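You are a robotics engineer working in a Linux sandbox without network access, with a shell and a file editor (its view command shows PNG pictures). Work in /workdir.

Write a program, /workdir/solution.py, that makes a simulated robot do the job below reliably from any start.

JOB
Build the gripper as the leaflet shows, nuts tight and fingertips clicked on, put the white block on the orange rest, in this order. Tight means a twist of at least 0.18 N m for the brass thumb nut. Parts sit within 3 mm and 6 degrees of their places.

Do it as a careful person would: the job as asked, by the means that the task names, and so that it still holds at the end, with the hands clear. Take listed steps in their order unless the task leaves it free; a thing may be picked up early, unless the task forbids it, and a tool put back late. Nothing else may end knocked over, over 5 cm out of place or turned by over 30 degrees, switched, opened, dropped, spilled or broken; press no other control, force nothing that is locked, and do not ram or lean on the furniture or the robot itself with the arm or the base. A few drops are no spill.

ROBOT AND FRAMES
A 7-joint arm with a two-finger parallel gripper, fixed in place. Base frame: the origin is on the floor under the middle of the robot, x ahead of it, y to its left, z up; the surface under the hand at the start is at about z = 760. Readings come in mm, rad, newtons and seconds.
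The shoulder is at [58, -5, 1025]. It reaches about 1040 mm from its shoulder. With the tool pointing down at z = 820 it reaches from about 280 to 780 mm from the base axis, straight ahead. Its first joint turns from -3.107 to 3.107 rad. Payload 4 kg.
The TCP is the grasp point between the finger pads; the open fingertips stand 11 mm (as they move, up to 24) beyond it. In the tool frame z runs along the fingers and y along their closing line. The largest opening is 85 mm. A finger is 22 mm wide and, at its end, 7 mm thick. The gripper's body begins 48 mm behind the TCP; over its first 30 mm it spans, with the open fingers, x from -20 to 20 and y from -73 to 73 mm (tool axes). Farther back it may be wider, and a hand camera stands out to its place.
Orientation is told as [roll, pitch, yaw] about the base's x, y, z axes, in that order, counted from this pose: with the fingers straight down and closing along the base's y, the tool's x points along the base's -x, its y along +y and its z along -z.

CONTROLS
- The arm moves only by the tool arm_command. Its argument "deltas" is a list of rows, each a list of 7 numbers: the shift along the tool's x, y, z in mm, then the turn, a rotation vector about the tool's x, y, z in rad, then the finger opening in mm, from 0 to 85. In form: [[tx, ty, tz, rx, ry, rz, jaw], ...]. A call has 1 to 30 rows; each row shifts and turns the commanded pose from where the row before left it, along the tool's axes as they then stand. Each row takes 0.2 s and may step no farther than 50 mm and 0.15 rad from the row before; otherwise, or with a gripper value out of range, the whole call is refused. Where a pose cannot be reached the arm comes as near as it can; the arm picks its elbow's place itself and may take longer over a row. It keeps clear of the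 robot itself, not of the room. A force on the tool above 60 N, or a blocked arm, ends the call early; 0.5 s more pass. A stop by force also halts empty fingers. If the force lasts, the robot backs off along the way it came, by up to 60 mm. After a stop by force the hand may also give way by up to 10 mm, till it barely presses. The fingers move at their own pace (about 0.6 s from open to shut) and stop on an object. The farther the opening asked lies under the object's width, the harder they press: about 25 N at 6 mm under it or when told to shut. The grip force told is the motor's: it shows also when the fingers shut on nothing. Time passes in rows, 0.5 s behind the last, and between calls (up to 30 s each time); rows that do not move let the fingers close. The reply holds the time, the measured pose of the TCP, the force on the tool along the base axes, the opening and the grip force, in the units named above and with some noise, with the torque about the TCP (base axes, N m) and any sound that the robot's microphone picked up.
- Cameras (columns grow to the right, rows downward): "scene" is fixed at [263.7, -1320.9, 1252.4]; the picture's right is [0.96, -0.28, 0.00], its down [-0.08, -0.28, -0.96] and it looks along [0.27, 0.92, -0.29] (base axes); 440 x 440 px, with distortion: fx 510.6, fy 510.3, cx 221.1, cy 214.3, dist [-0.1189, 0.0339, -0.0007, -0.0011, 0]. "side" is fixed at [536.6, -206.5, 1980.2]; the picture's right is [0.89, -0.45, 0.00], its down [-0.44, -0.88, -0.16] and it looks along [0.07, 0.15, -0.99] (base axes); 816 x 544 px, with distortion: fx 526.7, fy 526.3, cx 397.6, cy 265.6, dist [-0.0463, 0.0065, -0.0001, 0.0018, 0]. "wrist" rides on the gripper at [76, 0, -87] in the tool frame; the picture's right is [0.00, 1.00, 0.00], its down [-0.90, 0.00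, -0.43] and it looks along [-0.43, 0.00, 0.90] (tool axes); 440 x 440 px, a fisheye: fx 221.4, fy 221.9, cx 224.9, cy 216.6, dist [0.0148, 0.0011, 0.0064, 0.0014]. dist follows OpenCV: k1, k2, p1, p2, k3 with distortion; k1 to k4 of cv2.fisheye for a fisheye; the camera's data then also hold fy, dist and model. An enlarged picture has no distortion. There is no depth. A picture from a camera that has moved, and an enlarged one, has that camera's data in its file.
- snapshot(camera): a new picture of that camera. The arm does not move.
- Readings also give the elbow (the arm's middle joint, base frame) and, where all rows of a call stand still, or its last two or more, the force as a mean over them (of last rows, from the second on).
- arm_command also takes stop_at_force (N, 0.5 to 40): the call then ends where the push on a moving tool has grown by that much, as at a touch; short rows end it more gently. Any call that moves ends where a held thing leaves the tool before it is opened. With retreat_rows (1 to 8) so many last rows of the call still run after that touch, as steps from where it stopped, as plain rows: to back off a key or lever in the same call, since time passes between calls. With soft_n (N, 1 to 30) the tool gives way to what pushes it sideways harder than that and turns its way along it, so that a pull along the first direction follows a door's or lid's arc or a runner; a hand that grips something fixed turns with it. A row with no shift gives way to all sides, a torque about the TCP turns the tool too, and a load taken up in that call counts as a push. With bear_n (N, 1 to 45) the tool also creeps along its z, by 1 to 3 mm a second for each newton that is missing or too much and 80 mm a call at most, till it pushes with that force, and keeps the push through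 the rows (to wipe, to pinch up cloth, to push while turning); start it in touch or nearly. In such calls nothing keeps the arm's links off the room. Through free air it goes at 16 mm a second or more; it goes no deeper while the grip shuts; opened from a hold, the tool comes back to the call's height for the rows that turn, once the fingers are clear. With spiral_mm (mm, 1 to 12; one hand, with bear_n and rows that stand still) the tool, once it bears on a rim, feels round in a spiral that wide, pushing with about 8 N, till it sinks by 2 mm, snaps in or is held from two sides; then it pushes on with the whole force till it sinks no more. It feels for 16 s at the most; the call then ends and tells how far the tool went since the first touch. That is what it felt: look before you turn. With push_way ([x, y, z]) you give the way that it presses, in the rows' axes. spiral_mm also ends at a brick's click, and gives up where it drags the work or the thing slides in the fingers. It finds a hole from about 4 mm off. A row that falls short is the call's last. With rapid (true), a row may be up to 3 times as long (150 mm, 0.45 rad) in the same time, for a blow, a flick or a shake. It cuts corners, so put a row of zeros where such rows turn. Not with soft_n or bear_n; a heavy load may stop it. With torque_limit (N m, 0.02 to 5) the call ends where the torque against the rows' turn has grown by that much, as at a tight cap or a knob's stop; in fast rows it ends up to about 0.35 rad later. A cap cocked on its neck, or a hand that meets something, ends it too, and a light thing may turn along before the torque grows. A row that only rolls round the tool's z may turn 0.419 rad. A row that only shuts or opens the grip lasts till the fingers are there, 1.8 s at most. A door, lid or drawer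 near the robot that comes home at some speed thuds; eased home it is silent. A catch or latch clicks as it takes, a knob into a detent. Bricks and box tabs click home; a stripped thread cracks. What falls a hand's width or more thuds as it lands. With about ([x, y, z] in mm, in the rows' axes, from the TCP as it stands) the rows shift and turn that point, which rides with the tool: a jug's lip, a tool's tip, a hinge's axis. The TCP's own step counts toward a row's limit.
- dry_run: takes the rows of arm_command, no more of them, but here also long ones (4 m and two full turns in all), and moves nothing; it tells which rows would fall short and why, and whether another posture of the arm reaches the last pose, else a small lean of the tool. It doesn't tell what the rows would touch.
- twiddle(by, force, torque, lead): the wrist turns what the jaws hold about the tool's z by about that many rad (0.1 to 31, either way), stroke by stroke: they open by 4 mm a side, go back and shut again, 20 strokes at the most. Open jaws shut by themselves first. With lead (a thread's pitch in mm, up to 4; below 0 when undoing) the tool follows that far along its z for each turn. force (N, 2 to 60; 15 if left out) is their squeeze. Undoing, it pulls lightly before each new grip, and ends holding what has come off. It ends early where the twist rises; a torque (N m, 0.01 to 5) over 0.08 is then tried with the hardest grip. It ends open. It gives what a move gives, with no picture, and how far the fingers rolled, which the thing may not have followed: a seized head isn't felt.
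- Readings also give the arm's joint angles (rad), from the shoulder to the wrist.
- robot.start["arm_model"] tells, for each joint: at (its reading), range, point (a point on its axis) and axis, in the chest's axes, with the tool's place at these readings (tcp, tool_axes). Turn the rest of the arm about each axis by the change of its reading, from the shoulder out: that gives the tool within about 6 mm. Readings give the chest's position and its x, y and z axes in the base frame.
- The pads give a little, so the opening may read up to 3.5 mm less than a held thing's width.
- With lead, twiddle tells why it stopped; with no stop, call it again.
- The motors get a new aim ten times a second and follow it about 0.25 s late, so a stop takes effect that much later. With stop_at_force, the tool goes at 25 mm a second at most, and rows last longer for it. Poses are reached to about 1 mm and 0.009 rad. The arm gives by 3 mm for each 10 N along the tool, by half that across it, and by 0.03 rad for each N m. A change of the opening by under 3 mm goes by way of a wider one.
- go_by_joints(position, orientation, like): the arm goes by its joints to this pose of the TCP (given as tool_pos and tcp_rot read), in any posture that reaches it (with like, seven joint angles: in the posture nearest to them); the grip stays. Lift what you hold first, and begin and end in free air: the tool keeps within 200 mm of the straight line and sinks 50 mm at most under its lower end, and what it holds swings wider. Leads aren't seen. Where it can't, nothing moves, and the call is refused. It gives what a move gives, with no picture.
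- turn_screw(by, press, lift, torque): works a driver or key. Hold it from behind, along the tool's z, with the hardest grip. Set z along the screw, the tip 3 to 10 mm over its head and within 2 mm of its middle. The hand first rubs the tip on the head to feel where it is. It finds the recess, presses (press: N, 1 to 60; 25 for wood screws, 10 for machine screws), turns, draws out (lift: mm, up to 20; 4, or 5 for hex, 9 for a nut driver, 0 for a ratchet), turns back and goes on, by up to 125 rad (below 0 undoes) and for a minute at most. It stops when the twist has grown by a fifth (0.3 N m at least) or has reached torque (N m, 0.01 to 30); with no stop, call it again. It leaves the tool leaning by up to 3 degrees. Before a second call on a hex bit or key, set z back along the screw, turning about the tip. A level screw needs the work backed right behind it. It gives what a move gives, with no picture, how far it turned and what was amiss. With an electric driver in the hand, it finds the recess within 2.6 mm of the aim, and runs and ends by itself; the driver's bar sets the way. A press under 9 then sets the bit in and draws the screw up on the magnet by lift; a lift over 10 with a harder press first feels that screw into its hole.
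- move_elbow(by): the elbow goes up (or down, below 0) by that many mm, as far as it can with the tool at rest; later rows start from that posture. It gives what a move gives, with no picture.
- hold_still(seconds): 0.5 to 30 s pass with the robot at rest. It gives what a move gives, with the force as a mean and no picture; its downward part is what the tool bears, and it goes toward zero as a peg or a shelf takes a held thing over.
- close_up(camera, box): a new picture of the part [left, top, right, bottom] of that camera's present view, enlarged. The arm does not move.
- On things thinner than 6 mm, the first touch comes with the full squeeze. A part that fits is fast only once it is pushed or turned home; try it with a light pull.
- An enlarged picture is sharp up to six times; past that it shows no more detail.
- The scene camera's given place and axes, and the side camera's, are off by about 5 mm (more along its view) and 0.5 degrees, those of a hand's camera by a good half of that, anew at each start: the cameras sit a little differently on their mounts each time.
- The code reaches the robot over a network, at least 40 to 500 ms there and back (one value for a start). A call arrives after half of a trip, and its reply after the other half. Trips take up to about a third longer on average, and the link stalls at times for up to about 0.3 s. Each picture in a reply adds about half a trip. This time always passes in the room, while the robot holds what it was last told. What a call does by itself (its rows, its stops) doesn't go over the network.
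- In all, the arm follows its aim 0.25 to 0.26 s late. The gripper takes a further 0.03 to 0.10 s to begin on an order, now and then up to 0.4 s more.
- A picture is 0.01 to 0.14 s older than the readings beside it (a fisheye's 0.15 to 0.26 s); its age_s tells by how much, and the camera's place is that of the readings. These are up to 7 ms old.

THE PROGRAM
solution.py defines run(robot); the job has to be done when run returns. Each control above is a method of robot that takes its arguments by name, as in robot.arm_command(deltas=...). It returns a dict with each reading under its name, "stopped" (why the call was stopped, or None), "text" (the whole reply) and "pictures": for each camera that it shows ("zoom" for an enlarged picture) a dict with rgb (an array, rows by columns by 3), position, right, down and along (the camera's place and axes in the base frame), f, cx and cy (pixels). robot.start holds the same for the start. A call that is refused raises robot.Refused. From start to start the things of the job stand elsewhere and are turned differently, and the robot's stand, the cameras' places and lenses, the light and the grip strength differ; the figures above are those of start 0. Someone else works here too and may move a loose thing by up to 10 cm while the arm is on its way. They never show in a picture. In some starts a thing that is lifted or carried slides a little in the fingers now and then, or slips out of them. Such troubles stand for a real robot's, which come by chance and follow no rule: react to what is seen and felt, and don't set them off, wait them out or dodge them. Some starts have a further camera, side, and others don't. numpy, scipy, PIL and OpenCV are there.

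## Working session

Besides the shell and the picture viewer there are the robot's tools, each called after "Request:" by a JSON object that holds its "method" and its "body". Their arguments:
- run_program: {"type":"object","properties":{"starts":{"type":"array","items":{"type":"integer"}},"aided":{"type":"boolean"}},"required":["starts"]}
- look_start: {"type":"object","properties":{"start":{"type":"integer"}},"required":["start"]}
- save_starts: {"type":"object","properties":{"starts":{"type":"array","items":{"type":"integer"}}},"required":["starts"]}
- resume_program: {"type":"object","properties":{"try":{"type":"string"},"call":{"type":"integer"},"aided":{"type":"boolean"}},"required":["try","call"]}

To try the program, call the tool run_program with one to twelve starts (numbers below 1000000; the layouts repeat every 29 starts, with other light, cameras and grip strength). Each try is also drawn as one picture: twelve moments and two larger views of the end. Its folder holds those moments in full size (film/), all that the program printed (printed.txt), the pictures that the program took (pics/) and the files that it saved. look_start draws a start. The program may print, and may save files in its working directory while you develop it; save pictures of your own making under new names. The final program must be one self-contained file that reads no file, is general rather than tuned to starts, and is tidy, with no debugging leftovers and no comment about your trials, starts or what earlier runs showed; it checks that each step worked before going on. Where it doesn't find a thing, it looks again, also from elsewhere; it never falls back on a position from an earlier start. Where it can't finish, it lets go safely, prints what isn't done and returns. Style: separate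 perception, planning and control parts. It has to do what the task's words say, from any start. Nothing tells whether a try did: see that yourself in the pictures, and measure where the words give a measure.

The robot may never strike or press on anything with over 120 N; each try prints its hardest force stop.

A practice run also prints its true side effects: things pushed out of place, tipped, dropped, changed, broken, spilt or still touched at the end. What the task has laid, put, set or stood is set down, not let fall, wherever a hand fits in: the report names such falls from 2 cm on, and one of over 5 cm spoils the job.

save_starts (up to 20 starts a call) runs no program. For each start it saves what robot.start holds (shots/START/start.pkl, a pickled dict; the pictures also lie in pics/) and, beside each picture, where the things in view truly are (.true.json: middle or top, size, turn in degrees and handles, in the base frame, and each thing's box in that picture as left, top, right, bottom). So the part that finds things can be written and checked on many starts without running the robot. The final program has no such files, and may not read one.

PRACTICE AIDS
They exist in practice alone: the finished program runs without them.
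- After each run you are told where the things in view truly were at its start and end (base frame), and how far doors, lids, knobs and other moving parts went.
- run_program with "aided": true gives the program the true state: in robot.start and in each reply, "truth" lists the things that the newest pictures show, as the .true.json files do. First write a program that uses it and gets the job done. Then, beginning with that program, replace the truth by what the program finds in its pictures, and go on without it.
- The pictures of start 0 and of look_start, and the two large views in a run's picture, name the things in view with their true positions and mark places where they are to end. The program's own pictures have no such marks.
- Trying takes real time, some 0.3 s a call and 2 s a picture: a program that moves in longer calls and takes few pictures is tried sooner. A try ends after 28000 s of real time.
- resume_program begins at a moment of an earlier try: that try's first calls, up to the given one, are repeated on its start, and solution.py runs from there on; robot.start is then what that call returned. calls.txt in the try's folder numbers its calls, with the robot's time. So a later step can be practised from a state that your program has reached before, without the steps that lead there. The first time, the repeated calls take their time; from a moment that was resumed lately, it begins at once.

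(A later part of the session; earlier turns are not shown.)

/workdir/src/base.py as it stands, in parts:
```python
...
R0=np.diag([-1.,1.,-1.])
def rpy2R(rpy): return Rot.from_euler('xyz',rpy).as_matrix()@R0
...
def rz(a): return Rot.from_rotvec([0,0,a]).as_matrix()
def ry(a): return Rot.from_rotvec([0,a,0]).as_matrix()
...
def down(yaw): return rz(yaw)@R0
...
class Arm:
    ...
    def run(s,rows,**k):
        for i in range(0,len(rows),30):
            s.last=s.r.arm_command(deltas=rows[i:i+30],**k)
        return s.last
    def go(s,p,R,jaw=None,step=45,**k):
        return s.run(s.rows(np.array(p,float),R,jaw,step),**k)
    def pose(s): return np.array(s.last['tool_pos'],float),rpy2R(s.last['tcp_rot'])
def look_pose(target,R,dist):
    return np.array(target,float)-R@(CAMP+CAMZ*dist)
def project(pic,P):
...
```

View /workdir/v/leaf.png

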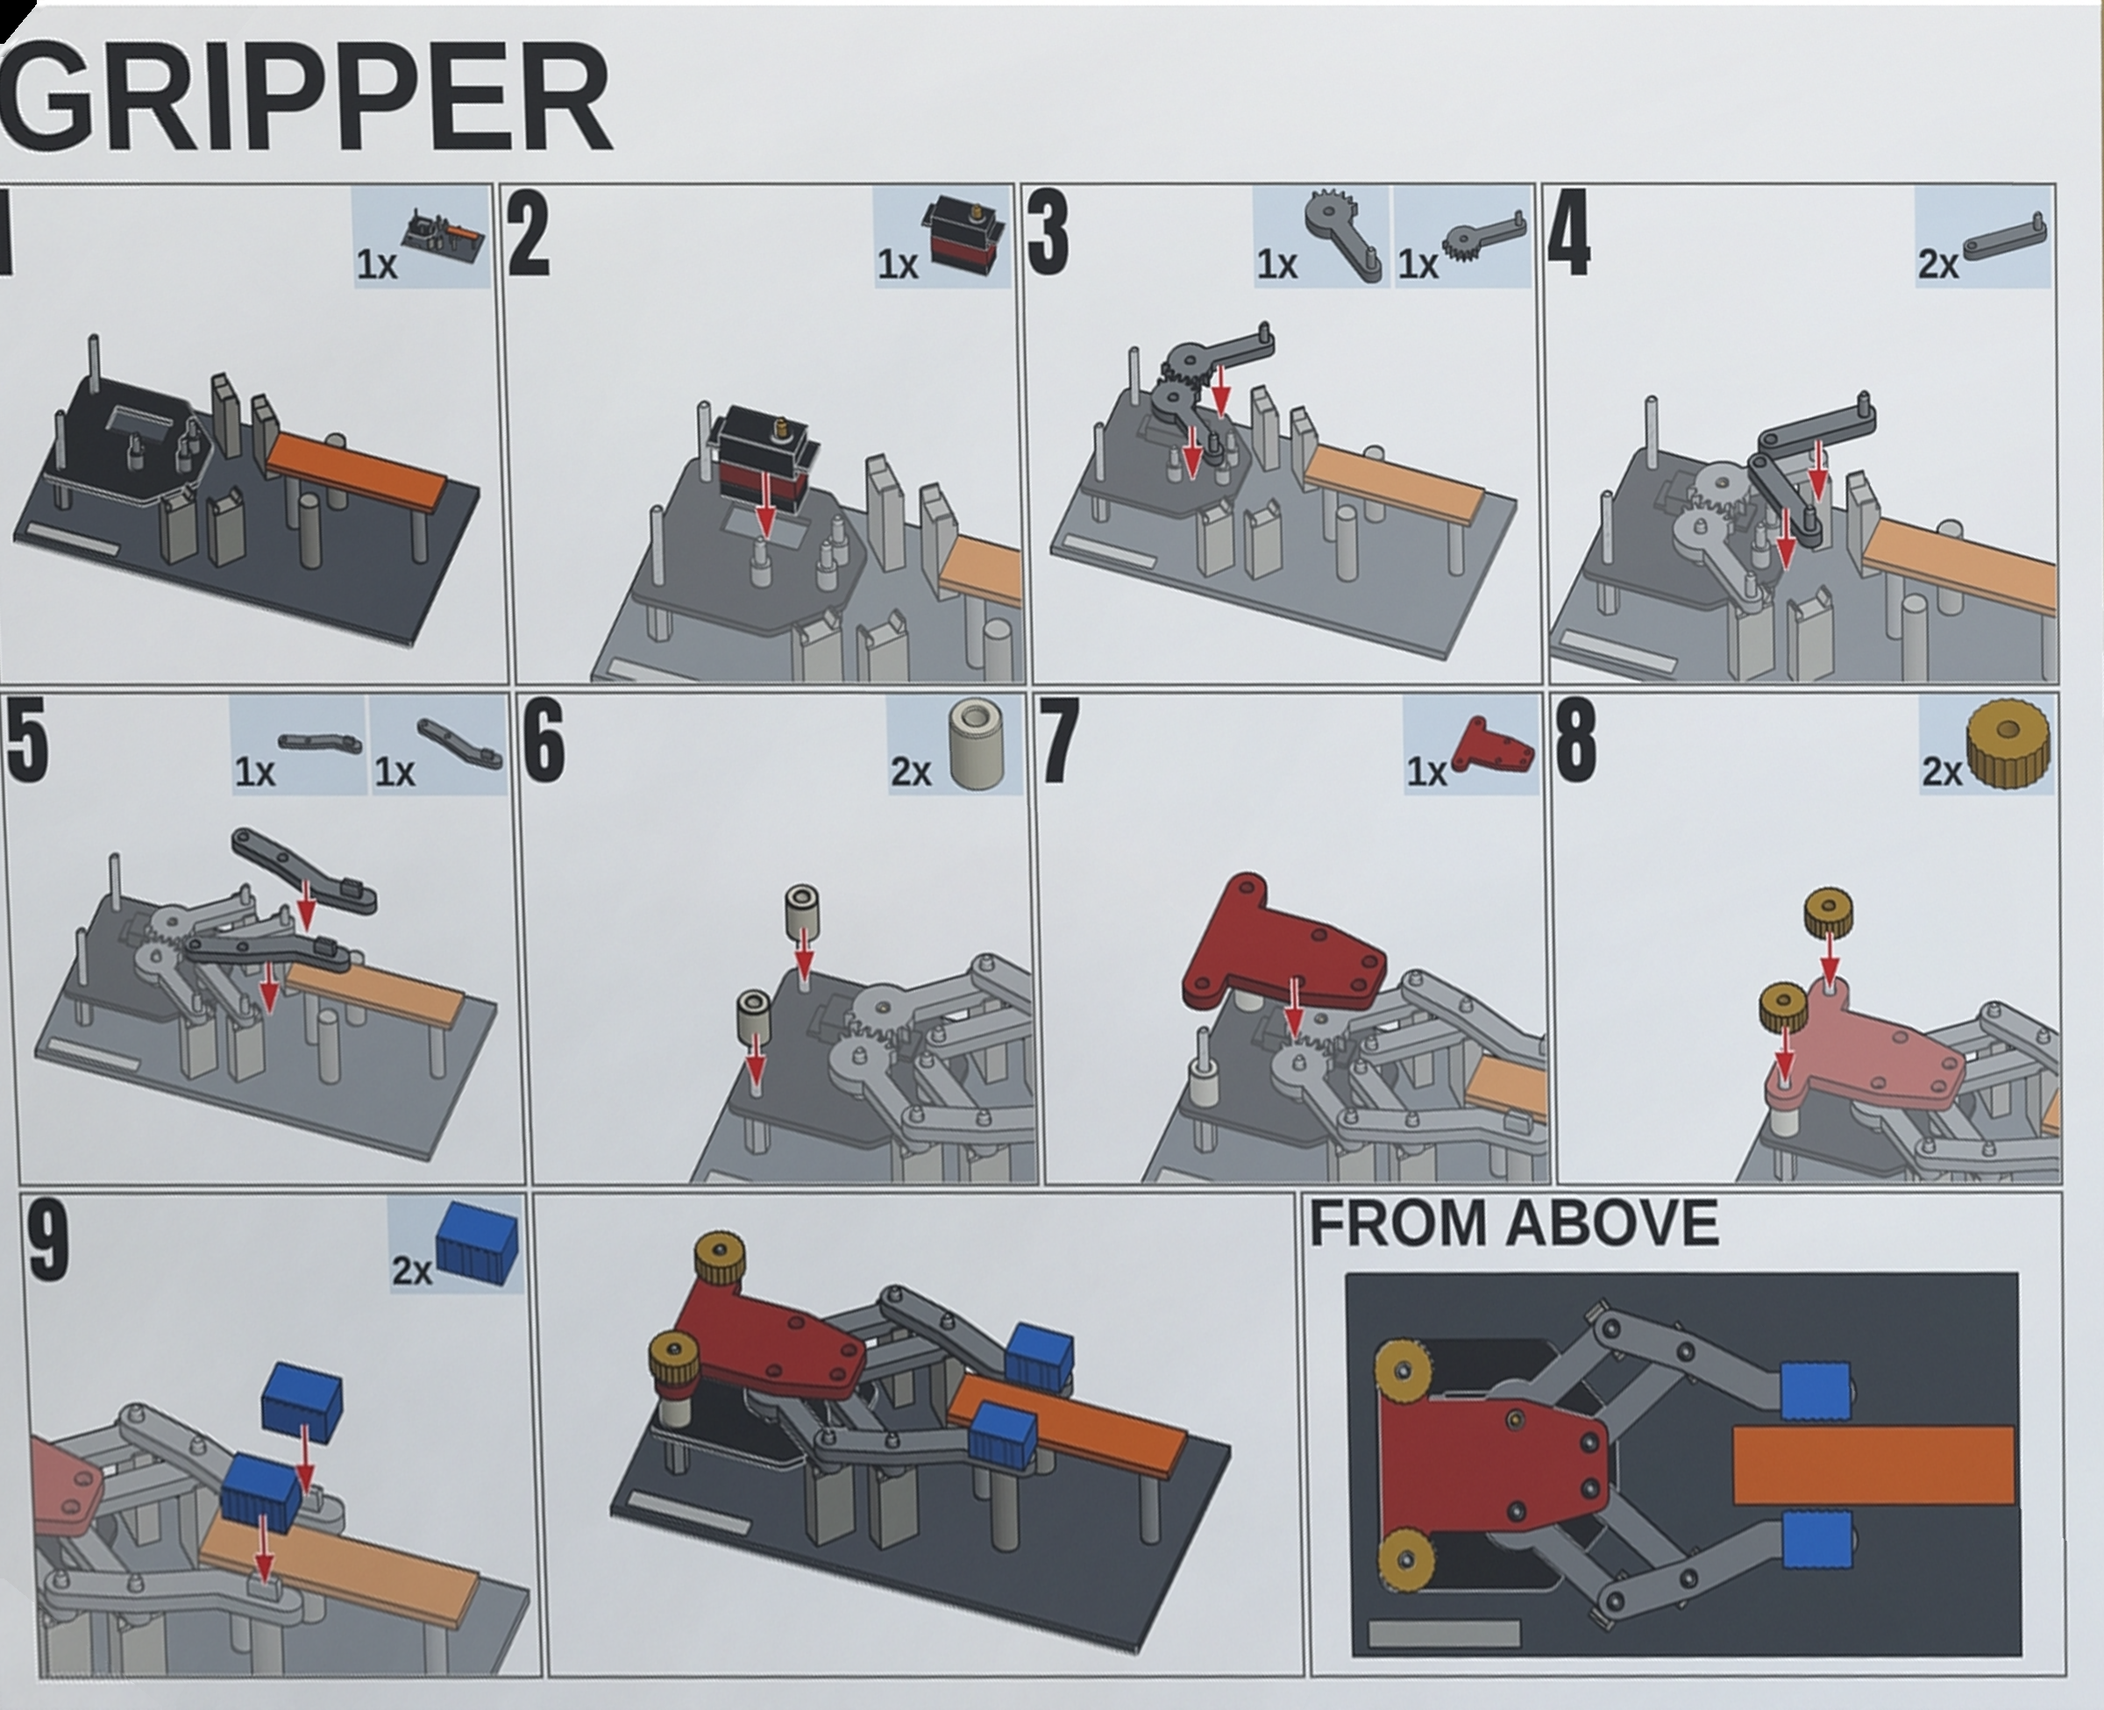

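```bash
cd /workdir; cat >> src/base.py <<'EOF'
def az(p): return np.arctan2(p[1]+5,p[0]-58)
def wrap(a): return (a+np.pi)%(2*np.pi)-np.pi
def yaw_of(R): return np.arctan2(-R[0,1],R[1,1])
def travel(a,p,R,jaw=None):
    """go with the yaw wound so that joint 7 stays in range"""
    p=np.array(p,float)
    j7=a.last['joint angles'][6]
    y0=yaw_of(a.R); y1=yaw_of(R)
    rel0=wrap(y0-az(a.p)-np.pi); rel0+=2*np.pi*np.round((j7-rel0)/(2*np.pi))
    rel1=wrap(y1-az(p)-np.pi)
    dy=rel1-rel0+wrap(az(p)-az(a.p))
    T0=rz(-y0)@a.R; T1=rz(-y1)@R; rv=Rot.from_matrix(T0.T@T1).as_rotvec()
    p0=a.p.copy()
    n=int(max(1,np.ceil(np.linalg.norm(p-p0)/45),np.ceil((abs(dy)+np.linalg.norm(rv))/0.14)))
    rows=[]
    r0,r1=np.hypot(p0[0]-58,p0[1]+5),np.hypot(p[0]-58,p[1]+5)
    for i in range(1,n+1):
        t=i/n; A=az(p0)+t*wrap(az(p)-az(p0)); r=r0+t*(r1-r0)
        q=np.array([58+r*np.cos(A),-5+r*np.sin(A),p0[2]+t*(p[2]-p0[2])])
        rows+=a.rows(q,rz(y0+t*dy)@T0@Rot.from_rotvec(rv*t).as_matrix(),jaw,49,0.149)
    rows.append([0,0,0,0,0,0,a.jaw])
    return a.run(rows)
def wristcam(a):
    w=a.r.start['pictures']['wrist']; p0=np.array(a.r.start['tool_pos']); Rs=rpy2R(a.r.start['tcp_rot'])
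    p,R=a.pose(); M=R@Rs.T
    return dict(w,position=p+M@(w['position']-p0),right=M@w['right'],down=M@w['down'],along=M@w['along'])
SHOTS=[]
def shoot(a,c,rad,tag):
    w=wristcam(a); uv=project(w,c)[0]; d=np.linalg.norm(c-w['position']); h=max(30,w['f']*np.arctan(rad/d))
    box=[int(max(0,uv[0]-h)),int(max(0,uv[1]-h)),int(min(440,uv[0]+h)),int(min(440,uv[1]+h))]
    r=a.r.close_up(camera='wrist',box=box)
    z=dict(r['pictures']['zoom']); z.update(tag=tag,tool_pos=a.last['tool_pos'],tcp_rot=a.last['tcp_rot'],truth=r.get('truth'),joints=a.last['joint angles'],cmd=(a.p.copy(),a.R.copy()),width=a.last['width'])
    SHOTS.append(z); return z
def dump(): pickle.dump(SHOTS,open('shots.pkl','wb'))
def truth_all(robot):
    t=robot.start['truth']; print(str(t)[:300]); return t
EOF
cat src/base.py > solution.py; cat >> solution.py <<'EOF'
def run(robot):
    a=Arm(robot); T=truth_all(robot)
    if isinstance(T,dict): T=T['things']
    for cam in ('scene',):
        uv=project(robot.start['pictures'][cam],a.p+[0,0,70])[0]
        robot.close_up(camera=cam,box=[int(uv[0]-60),int(max(0,uv[1]-60)),int(uv[0]+60),int(uv[1]+60)])
    jig=[t for t in T if t['name']=='gripper jig'][0]; Rj=rz(np.radians(jig['yaw'])); c=np.array(jig['centre']); c[2]=810
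    for rel,tilt in ((-2.7,0),(-1.57,0),(0,0),(1.57,0),(2.7,0),(1.57,0.55),(0.2,0.55),(-1.4,0.55),(0,-0.44)):
        R=rz(az(c)+np.pi+rel)@R0@ry(-tilt)
        tg=c+Rj@[-60,0,0]
        travel(a,look_pose(tg,R,235),R)
        shoot(a,c+Rj@[-90,0,0],70,'jigA'); shoot(a,c+Rj@[-10,0,0],80,'jigB'); shoot(a,c+Rj@[0,0,-20],170,'jigC')
    dump()
    k=0
    for t in sorted(T,key=lambda t:t['centre'][1]):
        if t['name'] in('gripper jig','white block'): continue
        k+=1
        c=np.array(t['centre']); rad=np.linalg.norm(t['size'])/2*1.08+3
        travel(a,[a.p[0],a.p[1],950],down(yaw_of(a.R)))
        travel(a,[c[0],c[1],950],down(yaw_of(a.R)))
        V=[(-1.6,0),(-0.3,0.5),(0,-0.44),(1.5,0),(1.5,0.6)]
        for rel,tilt in (V if k%2 else V[::-1]):
            R=rz(az(c)+np.pi+rel)@R0@ry(-tilt)
            travel(a,look_pose(c,R,205),R)
            shoot(a,c,rad,t['name']+str(k))
        dump()
EOF
```

```text
(no output)
```

Request:
{"method": "run_program", "body": {"starts": [27], "aided": true}}

```text
start 27: the program crashed; ended at 54 s after 42 calls; force stops 0; side effects: carton lid is still touched; picture: runs/005_start27/film.png
truly, at the start (base frame, mm): gripper jig middle [474.0, 195.0, 802.0], turned -91.0 degrees; gripper servo middle [482.0, 605.0, 793.0], turned -172.0 degrees; gear arm middle [518.0, 463.0, 780.0], turned -136.0 degrees; finger link middle [302.0, 420.0, 770.0], turned 68.0 degrees; gripper finger middle [505.0, -40.0, 778.0], turned 115.0 degrees; nylon spacer middle [520.0, -310.0, 770.0], turned -114.0 degrees; gear arm middle [540.0, 553.0, 780.0], turned -4.0 degrees; finger link middle [384.0, 549.0, 780.0], turned 179.0 degrees; gripper finger middle [433.0, -45.0, 778.0], turned -88.0 degrees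; nylon spacer middle [302.0, -178.0, 770.0], turned 96.0 degrees; gear cover middle [392.0, -168.0, 774.0], turned 92.0 degrees; fingertip middle [378.0, -281.0, 769.0], turned 105.0 degrees; brass thumb nut middle [508.0, 377.0, 777.0], turned 166.0 degrees; fingertip middle [324.0, 186.0, 769.0], turned -179.0 degrees; brass thumb nut middle [294.0, 317.0, 767.0], turned 40.0 degrees; white block middle [741.0, 344.0, 883.0]
truly, at the end (base frame, mm): gripper jig middle [474.0, 195.0, 802.0], turned -91.0 degrees; gripper servo middle [482.0, 605.0, 793.0], turned -172.0 degrees; gear arm middle [518.0, 463.0, 780.0], turned -136.0 degrees; finger link middle [302.0, 420.0, 770.0], turned 68.0 degrees; gripper finger middle [505.0, -40.0, 778.0], turned 115.0 degrees; nylon spacer middle [520.0, -310.0, 770.0], turned -114.0 degrees; gear arm middle [540.0, 553.0, 780.0], turned -4.0 degrees; finger link middle [384.0, 549.0, 780.0], turned 179.0 degrees; gripper finger middle [433.0, -45.0, 778.0], turned -88.0 degrees; nylon spacer middle [302.0, -178.0, 770.0], turned 96.0 degrees; gear cover middle [392.0, -168.0, 774.0], turned 92.0 degrees; fingertip middle [378.0, -281.0, 769.0], turned 105.0 degrees; brass thumb nut middle [508.0, 377.0, 777.0], turned 166.0 degrees; fingertip middle [324.0, 186.0, 769.0], turned -179.0 degrees; brass thumb nut middle [294.0, 317.0, 767.0], turned 40.0 degrees; white block middle [735.0, 348.0, 883.0]
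[{'name': 'gripper jig', 'centre': [474.0, 195.0, 802.0], 'size': [290.0, 150.0, 85.0], 'yaw': -91.0, 'tilt': 0, 'foot_top_z': [760.0, 845.0]}, {'name': 'gripper servo', 'centre': [482.0, 605.0, 793.0], 'size': [54.0, 20.0, 46.0], 'yaw': -172.0, 'tilt': 0, 'foot_top_z': [770.0, 816.0]}, {'name': 'ge
Traceback (most recent call last):
  File "solution.py", line 104, in run
    shoot(a,c,rad,t['name']+str(k))
    ~~~~~^^^^^^^^^^^^^^^^^^^^^^^^^^
  File "solution.py", line 74, in shoot
    r=a.r.close_up(camera='wrist',box=box)
Refused: 516 is not a number from 0 to 440
```

```bash
cd /workdir; cat runs/005_start27/calls.txt | tail -12; python3 - <<'EOF'
import pickle,numpy as np,cv2
from src.base import *
S=pickle.load(open('runs/005_start27/shots.pkl','rb'))
for s in S[::3]:
    R=rpy2R(s['tcp_rot']);p=np.array(s['tool_pos'])
    print(s['tag'],p,np.round(p-s['cmd'][0],1),np.round(Rot.from_matrix(R.T@s['cmd'][1]).as_rotvec(),3),np.round(R.T@(s['position']-p),2),np.round(R.T@s['along'],4),np.round(R.T@s['right'],4),s['joints'],s['f'])
cv2.imwrite('v/a.png',np.vstack([np.hstack([s['rgb'] for s in S[i*9:i*9+9:3]]) for i in range(3)])[...,::-1])
EOF
```

```text
30 36.1 s close_up
31 37.5 s arm_command
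32 37.8 s close_up
33 38.2 s close_up
34 38.6 s close_up
35 43.3 s arm_command
36 43.6 s close_up
37 44.0 s close_up
38 44.3 s close_up
39 46.3 s arm_command
40 49.0 s arm_command
41 53.8 s arm_command
jigA [460.8 236.5 937.8] [1.4 0.8 1.5] [-0.    -0.003  0.   ] [ 76.17  -0.49 -85.57] [-4.308e-01  7.000e-04  9.024e-01] [ 1.e-03  1.e+00 -2.e-04] [1.206, 0.677, 1.133, 1.632, -0.637, 1.255, -2.199] 737.4
jigA [486.7 232.9 938.6] [0.9 0.3 2.3] [ 0.003 -0.     0.003] [ 76.56  -0.35 -85.  ] [-4.301e-01 -4.000e-04  9.028e-01] [-1.5e-03  1.0e+00 -2.0e-04] [1.0, 0.609, 0.824, 1.55, -0.468, 1.194, -1.208] 749.8
jigA [497.3 265.5 938.3] [-0.1 -0.3  2. ] [0.002 0.002 0.003] [ 76.53   0.14 -85.55] [-0.4302 -0.0024  0.9028] [-0.0022  1.      0.0017] [0.791, 0.585, 0.408, 1.445, -0.239, 1.164, 0.105] 692.0
jigA [463.7 277.8 938. ] [-0.6  0.4  1.7] [0.003 0.002 0.002] [ 75.82   0.41 -85.55] [-4.291e-01  1.000e-04  9.033e-01] [-0.0018  1.     -0.0011] [0.607, 0.518, 0.01, 1.522, -0.003, 1.096, 1.424] 673.1
jigA [450.5 255.5 938.2] [0.3 0.7 1.9] [0.    0.    0.003] [ 7.60e+01  6.00e-02 -8.55e+01] [-0.4302 -0.0012  0.9027] [-2.e-03  1.e+00  4.e-04] [0.398, 0.492, -0.269, 1.595, 0.143, 1.075, 2.447] 713.3
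jigA [436.4 333.9 906.4] [-0.9  0.3  1.7] [ 0.001 -0.     0.001] [ 76.52   0.38 -85.27] [-4.289e-01 -8.000e-04  9.034e-01] [-0.0017  1.     -0.    ] [1.105, 0.778, 0.195, 1.312, 0.349, 1.351, 0.946] 640.8
jigA [516.6 316.8 906.2] [-27.9   9.2   1.5] [ 0.187 -0.01   0.303] [ 77.16   0.35 -85.31] [-0.4288 -0.0012  0.9035] [-5.0000e-04  1.0001e+00  1.1000e-03] [0.744, 1.187, 0.281, 0.421, -0.045, 2.046, 0.422] 601.9
jigA [520.8 301.1 907.9] [ -4.8 117.1   3.2] [ 0.9   -0.021  1.506] [ 77.54   0.72 -85.24] [-0.4312 -0.0012  0.9023] [-3.0e-04  1.0e+00  1.1e-03] [0.63, 1.176, 0.016, 0.428, 0.089, 2.054, 0.202] 588.5
jigA [478.8 214.7 935.6] [ 32.  -26.7   0.8] [-0.732 -0.029  1.595] [ 75.6    0.39 -85.51] [-0.4303 -0.0017  0.9027] [-0.0012  0.9999  0.0013] [-0.161, 0.672, -0.616, 1.508, -0.073, 1.157, 1.88] 702.2
```

View /workdir/v/a.png

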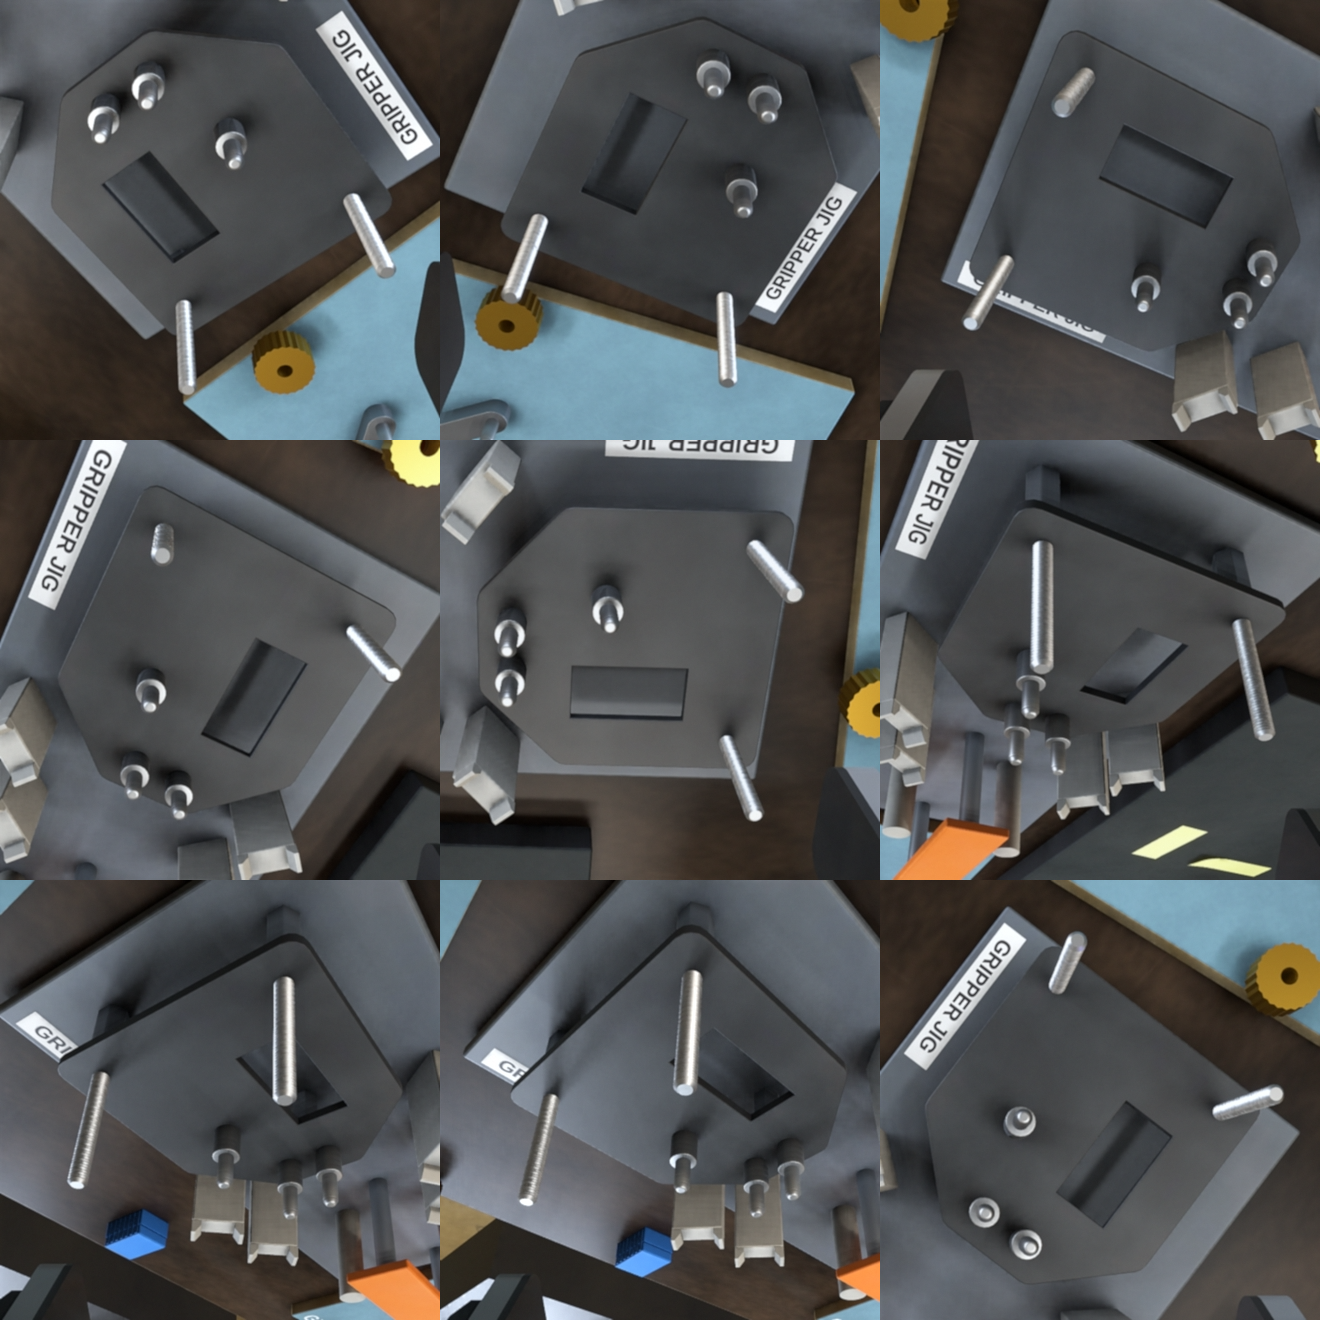

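View /workdir/runs/005_start27/film.png

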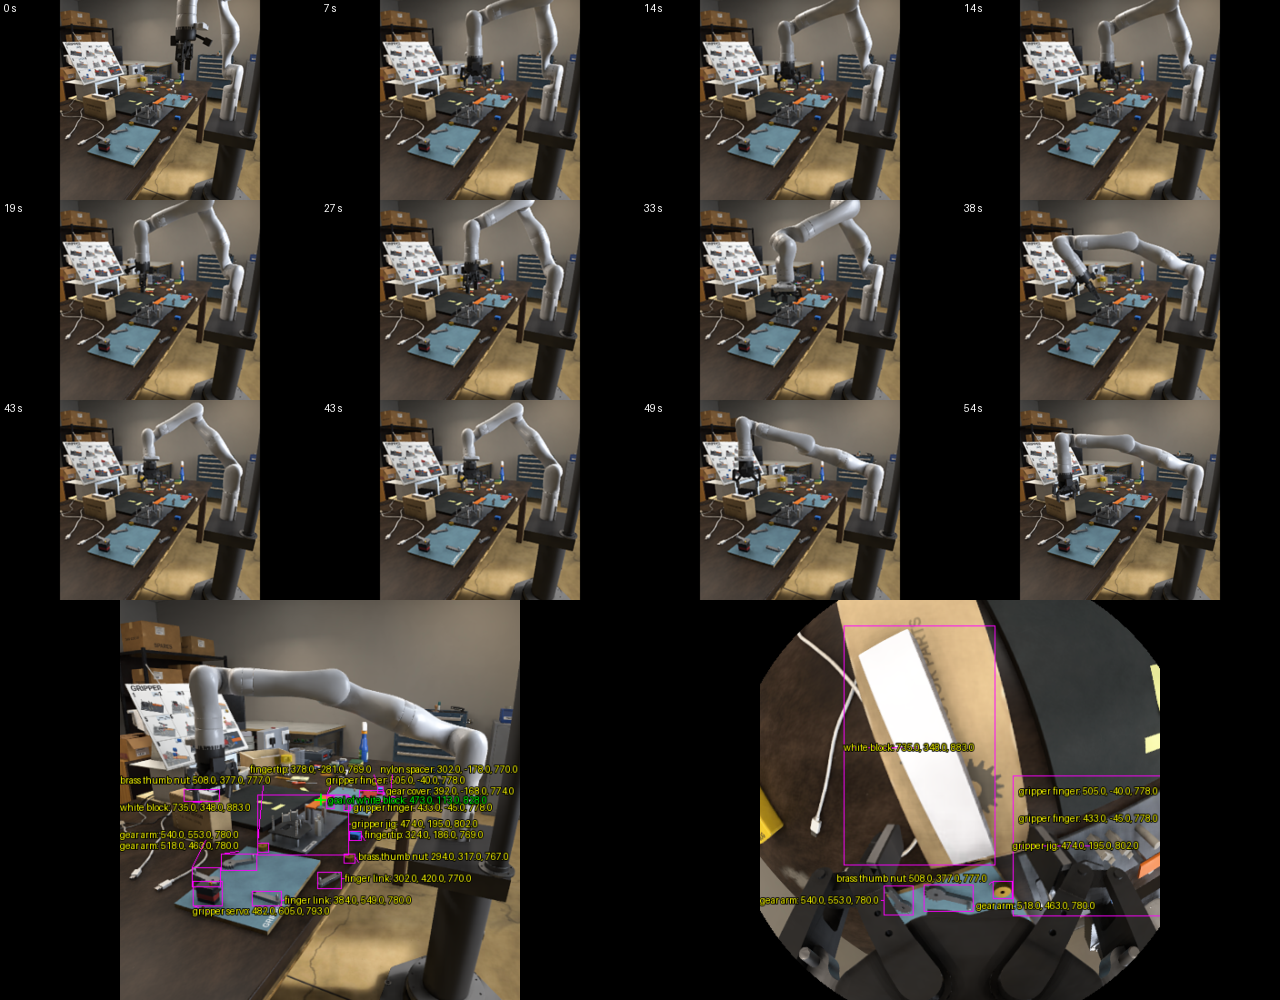

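```bash
cd /workdir; python3 - <<'EOF'
import re
s=open('src/base.py').read()
s=s.replace("""            s.last=s.r.arm_command(deltas=rows[i:i+30],**k)
        return s.last""","""            s.last=s.r.arm_command(deltas=rows[i:i+30],**k)
            if s.last['stopped']: print('STOP',s.last['text'][:400]); break
        p,R=s.pose()
        if np.linalg.norm(p-s.p)>4 or Rot.from_matrix(R.T@s.R).magnitude()>0.03 or s.last['stopped']:
            print('resync',p-s.p,s.last['text'][:100], [k for k in s.last]); s.p,s.R=p,R
        return s.last""")
open('src/base.py','w').write(s)
EOF
cat src/base.py > solution.py; cat >> solution.py <<'EOF'
def run(robot):
    a=Arm(robot); T=robot.start['truth']
    r=robot.dry_run(deltas=[[-900,0,0,0,0,0,85]]); print(r)
    r=robot.dry_run(deltas=[[-50,0,0,0,0,0,85]]); print(r)
    k=0
    for t in sorted(T,key=lambda t:-t['centre'][1]):
        if t['name'] in('gripper jig','white block'): continue
        k+=1
        c=np.array(t['centre']); rad=np.linalg.norm(t['size'])/2*1.08+3
        travel(a,[a.p[0],a.p[1],960],down(yaw_of(a.R)))
        travel(a,[c[0],c[1],960],down(yaw_of(a.R)))
        V=[(-2.6,0.5),(-1.6,0),(-0.3,0),(0,-0.44),(1.5,0),(1.9,0.55)]
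        for rel,tilt in (V if k%2 else V[::-1]):
            R=rz(az(c)+np.pi+rel)@R0@ry(-tilt)
            travel(a,look_pose(c,R,225 if tilt>0 else 205),R)
            shoot(a,c,rad,t['name']+str(k))
        dump()
EOF
```

```text
(no output)
```

Request:
{"method": "run_program", "body": {"starts": [27], "aided": true}}

```text
start 27: the program ran to its end; ended at 328 s after 199 calls; force stops 0; side effects: none; picture: runs/006_start27/film.png
truly, at the start (base frame, mm): gripper jig middle [474.0, 195.0, 802.0], turned -91.0 degrees; gripper servo middle [482.0, 605.0, 793.0], turned -172.0 degrees; gear arm middle [518.0, 463.0, 780.0], turned -136.0 degrees; finger link middle [302.0, 420.0, 770.0], turned 68.0 degrees; gripper finger middle [505.0, -40.0, 778.0], turned 115.0 degrees; nylon spacer middle [520.0, -310.0, 770.0], turned -114.0 degrees; gear arm middle [540.0, 553.0, 780.0], turned -4.0 degrees; finger link middle [384.0, 549.0, 780.0], turned 179.0 degrees; gripper finger middle [433.0, -45.0, 778.0], turned -88.0 degrees; nylon spacer middle [302.0, -178.0, 770.0], turned 96.0 degrees; gear cover middle [392.0, -168.0, 774.0], turned 92.0 degrees; fingertip middle [378.0, -281.0, 769.0], turned 105.0 degrees; brass thumb nut middle [508.0, 377.0, 777.0], turned 166.0 degrees; fingertip middle [324.0, 186.0, 769.0], turned -179.0 degrees; brass thumb nut middle [294.0, 317.0, 767.0], turned 40.0 degrees; white block middle [741.0, 344.0, 883.0]
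truly, at the end (base frame, mm): gripper jig middle [474.0, 195.0, 802.0], turned -91.0 degrees; gripper servo middle [482.0, 605.0, 793.0], turned -172.0 degrees; gear arm middle [518.0, 463.0, 780.0], turned -136.0 degrees; finger link middle [302.0, 420.0, 770.0], turned 68.0 degrees; gripper finger middle [505.0, -40.0, 778.0], turned 115.0 degrees; nylon spacer middle [520.0, -310.0, 770.0], turned -114.0 degrees; gear arm middle [540.0, 553.0, 780.0], turned -4.0 degrees; finger link middle [384.0, 549.0, 780.0], turned 179.0 degrees; gripper finger middle [433.0, -45.0, 778.0], turned -88.0 degrees; nylon spacer middle [302.0, -178.0, 770.0], turned 96.0 degrees; gear cover middle [392.0, -168.0, 774.0], turned 92.0 degrees; fingertip middle [378.0, -281.0, 769.0], turned 105.0 degrees; brass thumb nut middle [508.0, 377.0, 777.0], turned 166.0 degrees; fingertip middle [324.0, 186.0, 769.0], turned -179.0 degrees; brass thumb nut middle [294.0, 317.0, 767.0], turned 40.0 degrees; white block middle [741.0, 344.0, 883.0]
width', 'grip_force', 'joint angles', 'elbow', 'out of reach, approached as far as the arm can', "joints allow a turn about the tool's z of", 'chest position', 'chest axes', 'truth', 'pictures']
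resync [ 0.07328825 -4.21658898  1.1       ] clock: 214.9
tool_pos: [485.5, 32.1, 961.1]
tcp_rot: [0.003, 0.006, -1.325]
contact_force: [0.6, 0.1 ['stopped', 'text', 'clock', 'tool_pos', 'tcp_rot', 'contact_force', 'torque', 'width', 'grip_force', 'joint angles', 'elbow', "joints allow a turn about the tool's z of", 'chest position', 'chest axes', 'truth', 'pictures']
resync [-1.8805365   2.86317512  2.40699136] clock: 218.5
tool_pos: [413.7, 34.7, 869.6]
tcp_rot: [-0.002, -0.553, -1.348]
contact_force: [0.4, 0 ['stopped', 'text', 'clock', 'tool_pos', 'tcp_rot', 'contact_force', 'torque', 'width', 'grip_force', 'joint angles', 'elbow', "joints allow a turn about the tool's z of", 'chest position', 'chest axes', 'truth', 'pictures']
resync [ 3.40705892  0.70352247 -2.6       ] clock: 238.1
tool_pos: [369.1, -75.6, 957.4]
tcp_rot: [-0.002, -0.004, 0.437]
contact_force: [-0.6,  ['stopped', 'text', 'clock', 'tool_pos', 'tcp_rot', 'contact_force', 'torque', 'width', 'grip_force', 'joint angles', 'elbow', "joints allow a turn about the tool's z of", 'chest position', 'chest axes', 'truth', 'pictures']
resync [-3.5  0.7 -3.6] clock: 262.7
tool_pos: [298.5, -177.3, 956.4]
tcp_rot: [-0.002, 0.005, -1.695]
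contact_force: [-0.1, ['stopped', 'text', 'clock', 'tool_pos', 'tcp_rot', 'contact_force', 'torque', 'width', 'grip_force', 'joint angles', 'elbow', "joints allow a turn about the tool's z of", 'chest position', 'chest axes', 'truth', 'pictures']
resync [10.42196772 -4.66639514  4.89186541] clock: 271.7
tool_pos: [286.8, -164.5, 869.7]
tcp_rot: [0.004, 0.327, 2.904]
contact_force: [0.0, -0 ['stopped', 'text', 'clock', 'tool_pos', 'tcp_rot', 'contact_force', 'torque', 'width', 'grip_force', 'joint angles', 'elbow', 'out of reach, approached as far as the arm can', "joints allow a turn about the tool's z of", 'chest position', 'chest axes', 'truth', 'pictures']
resync [14.22082898 -5.57382956  1.18076835] clock: 281.6
tool_pos: [242.2, -178.0, 864.2]
tcp_rot: [0.002, -0.394, 0.135]
contact_force: [-0.3,  ['stopped', 'text', 'clock', 'tool_pos', 'tcp_rot', 'contact_force', 'torque', 'width', 'grip_force', 'joint angles', 'elbow', 'out of reach, approached as far as the arm can', "joints allow a turn about the tool's z of", 'chest position', 'chest axes', 'truth', 'pictures']
```

```bash
cd /workdir; head -c 1500 runs/006_start27/printed.txt; echo; python3 - <<'EOF'
import pickle,numpy as np,cv2
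from src.base import *
S=pickle.load(open('runs/006_start27/shots.pkl','rb'))
print([s['tag'] for s in S[::6]],set(s['rgb'].shape for s in S))
def sheet(ks,name):
    ims=[s['rgb'] for k in ks for s in S[k*6:k*6+6]]
    cv2.imwrite(name,np.vstack([np.hstack(ims[i:i+3]) for i in range(0,len(ims),3)])[...,::-1])
for i in range(7): sheet([2*i,2*i+1],f'v/p{i}.png')
EOF
```

```text
{'stopped': None, 'text': 'would fall short: row 1 (row 1: joint 4, 6 at its end (1 is at the shoulder); short by 577.0 mm and 0.0 rad; no clear posture reaches the last pose from here)', 'would fall short': 'row 1 (row 1: joint 4, 6 at its end (1 is at the shoulder); short by 577.0 mm and 0.0 rad; no clear posture reaches the last pose from here)', 'truth': [{'name': 'gripper jig', 'centre': [474.0, 195.0, 802.0], 'size': [290.0, 150.0, 85.0], 'yaw': -91.0, 'tilt': 0, 'foot_top_z': [760.0, 845.0]}, {'name': 'gripper servo', 'centre': [482.0, 605.0, 793.0], 'size': [54.0, 20.0, 46.0], 'yaw': -172.0, 'tilt': 0, 'foot_top_z': [770.0, 816.0]}, {'name': 'gear arm', 'centre': [518.0, 463.0, 780.0], 'size': [81.0, 35.0, 21.0], 'yaw': -136.0, 'tilt': 0, 'foot_top_z': [770.0, 791.0]}, {'name': 'finger link', 'centre': [302.0, 420.0, 770.0], 'size': [68.0, 13.0, 21.0], 'yaw': 68.0, 'tilt': 0, 'foot_top_z': [760.0, 781.0]}, {'name': 'gripper finger', 'centre': [505.0, -40.0, 778.0], 'size': [113.0, 39.0, 17.0], 'yaw': 115.0, 'tilt': 0, 'foot_top_z': [770.0, 787.0]}, {'name': 'nylon spacer', 'centre': [520.0, -310.0, 770.0], 'size': [16.0, 15.0, 20.0], 'yaw': -114.0, 'tilt': 0, 'foot_top_z': [760.0, 780.0]}, {'name': 'gear arm', 'centre': [540.0, 553.0, 780.0], 'size': [81.0, 35.0, 21.0], 'yaw': -4.0, 'tilt': 0, 'foot_top_z': [770.0, 791.0]}, {'name': 'finger link', 'centre': [384.0, 549.0, 780.0], 'size': [68.0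, 13.0, 21.0], 'yaw': 179.0, 'tilt': 0, 'foot_top_z': [770.0, 791.0]}, {'nam
['gripper servo1', 'gear arm2', 'finger link3', 'gear arm4', 'finger link5', 'brass thumb nut6', 'brass thumb nut7', 'fingertip8', 'gripper finger9', 'gripper finger10', 'gear cover11', 'nylon spacer12', 'fingertip13', 'nylon spacer14'] {(440, 440, 3)}
```

View /workdir/v/p0.png

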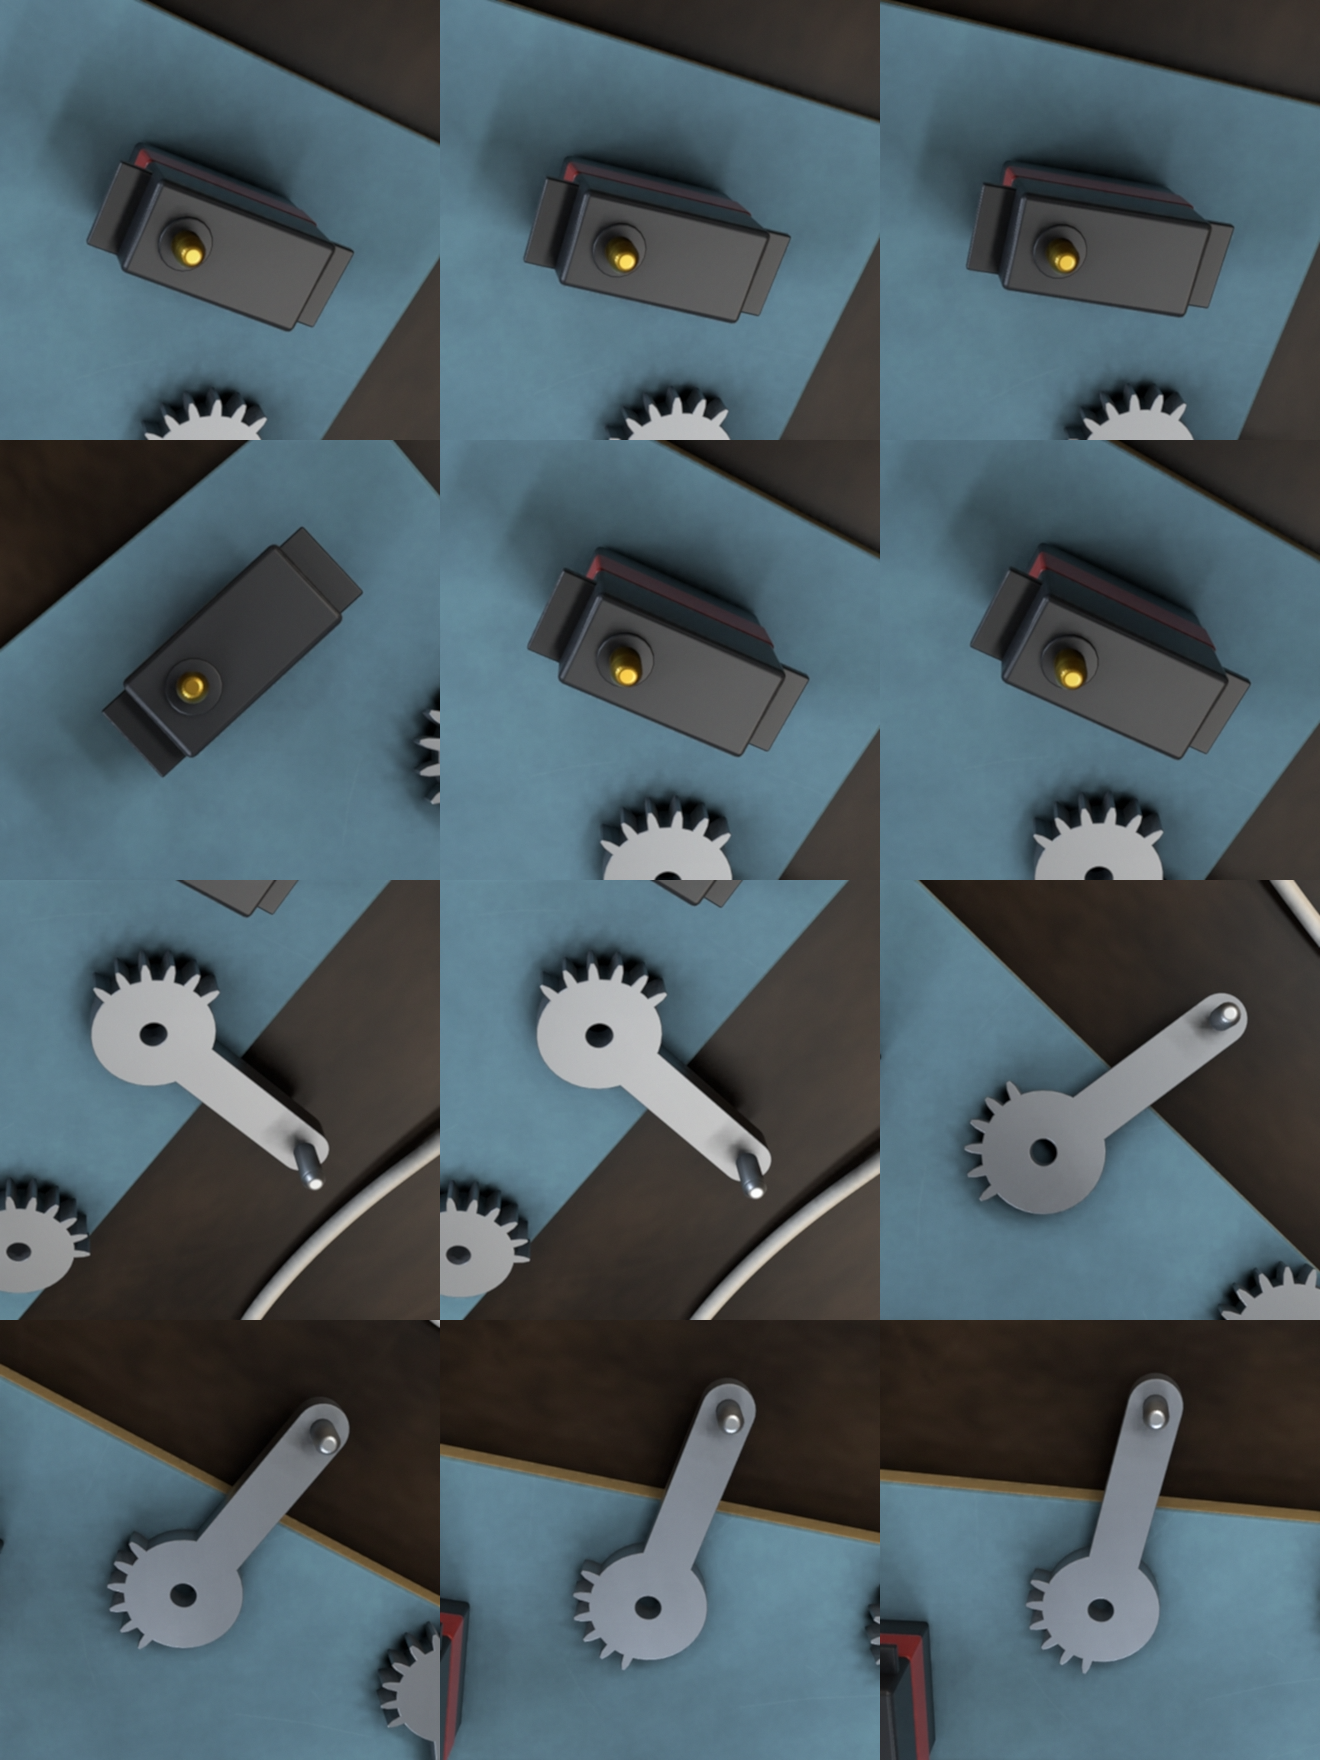

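```bash
cd /workdir; grep -c resync runs/006_start27/printed.txt; grep -o "out of reach[^']*'" runs/006_start27/printed.txt | sort | uniq -c; python3 - <<'EOF'
import pickle,numpy as np,cv2
from src.base import *
S=pickle.load(open('runs/006_start27/shots.pkl','rb'))
for s in S[:24]: print(s['tag'],s['tool_pos'],s['tcp_rot'],s['joints'])
idx=[12,14,15, 18,20,21, 30,32,33, 42,44,45]
cv2.imwrite('v/a.png',np.vstack([np.hstack([S[i]['rgb'] for i in idx[j:j+3]]) for j in range(0,12,3)])[...,::-1])
idx=[48,51,53, 54,56,59, 60,63,65, 66,68,71]
cv2.imwrite('v/b.png',np.vstack([np.hstack([S[i]['rgb'] for i in idx[j:j+3]]) for j in range(0,12,3)])[...,::-1])
EOF
```

```text
30
     18 out of reach, approached as far as the arm can'
gripper servo1 [447.5, 565.2, 942.8] [0.009, -0.112, -1.086] [1.038, 1.232, 0.904, 0.051, -0.782, 1.923, 1.096]
gripper servo1 [447.3, 565.1, 938.8] [0.014, -0.105, -1.21] [1.031, 1.241, 0.956, 0.037, -0.848, 1.929, 0.967]
gripper servo1 [449.3, 566.7, 936.0] [0.016, -0.093, -1.272] [1.023, 1.246, 0.949, 0.031, -0.855, 1.923, 0.902]
gripper servo1 [462.0, 577.3, 889.0] [-0.002, 0.445, -2.182] [1.447, 0.967, 1.028, 1.328, -1.114, 0.929, 0.689]
gripper servo1 [468.1, 602.1, 890.3] [0.005, 0.098, -1.003] [0.956, 1.309, 0.934, 0.042, -1.016, 1.768, 1.196]
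gripper servo1 [464.0, 602.5, 889.8] [0.012, 0.066, -0.972] [0.97, 1.311, 0.946, 0.028, -1.0, 1.778, 1.208]
gear arm2 [468.4, 590.9, 903.3] [0.028, -0.012, -0.901] [0.995, 1.29, 1.018, 0.035, -0.99, 1.81, 1.281]
gear arm2 [488.1, 579.4, 894.5] [0.024, -0.004, -0.86] [0.962, 1.3, 1.059, 0.042, -1.04, 1.796, 1.358]
gear arm2 [518.4, 530.5, 874.4] [-0.002, 0.44, -2.283] [1.393, 1.058, 1.183, 1.349, -1.278, 1.019, 0.763]
gear arm2 [544.7, 556.2, 876.5] [0.0, 0.068, -2.548] [0.887, 1.328, 1.189, 0.038, -1.162, 1.733, -0.253]
gear arm2 [543.6, 550.6, 876.2] [0.0, 0.057, -2.845] [0.887, 1.33, 1.272, 0.03, -1.234, 1.752, -0.553]
gear arm2 [541.9, 545.5, 875.2] [-0.012, 0.031, -2.959] [0.881, 1.33, 1.333, 0.044, -1.312, 1.768, -0.653]
finger link3 [383.3, 475.4, 871.8] [-0.005, -0.497, 1.583] [1.543, 1.087, 1.447, 1.789, -1.609, 1.466, -1.316]
finger link3 [393.3, 540.9, 876.8] [0.002, 0.005, 2.583] [1.457, 1.225, 1.454, 0.976, -1.215, 1.67, -1.044]
finger link3 [393.1, 556.7, 877.9] [0.005, 0.002, -2.403] [1.426, 1.196, 1.34, 0.897, -1.131, 1.63, 0.178]
finger link3 [367.3, 521.5, 873.5] [0.0, 0.442, -2.103] [1.763, 1.025, 1.37, 1.735, -1.435, 1.058, 1.033]
finger link3 [374.2, 555.6, 877.3] [0.0, -0.002, -0.597] [1.445, 1.114, 1.155, 0.958, -0.963, 1.529, 1.946]
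finger link3 [306.6, 564.9, 867.0] [-0.005, -0.552, -0.196] [1.939, 1.241, 1.374, 1.21, -0.71, 1.222, 2.07]
gear arm4 [448.6, 502.0, 873.2] [0.003, -0.55, -0.45] [1.653, 1.262, 1.403, 1.121, -0.742, 1.278, 2.058]
gear arm4 [511.2, 469.1, 880.2] [-0.003, -0.001, -0.848] [1.166, 1.147, 1.192, 0.867, -1.007, 1.583, 1.915]
gear arm4 [496.2, 436.8, 875.3] [-0.002, 0.44, -2.347] [1.489, 1.037, 1.367, 1.688, -1.429, 1.075, 1.012]
gear arm4 [529.4, 465.2, 878.9] [0.003, 0.0, -2.648] [1.136, 1.203, 1.312, 0.81, -1.127, 1.646, 0.138]
gear arm4 [526.9, 449.6, 879.9] [-0.002, 0.0, 2.335] [1.171, 1.23, 1.443, 0.902, -1.227, 1.682, -1.077]
gear arm4 [500.8, 392.3, 873.2] [0.002, -0.501, 1.334] [1.276, 1.089, 1.422, 1.731, -1.607, 1.456, -1.354]
```

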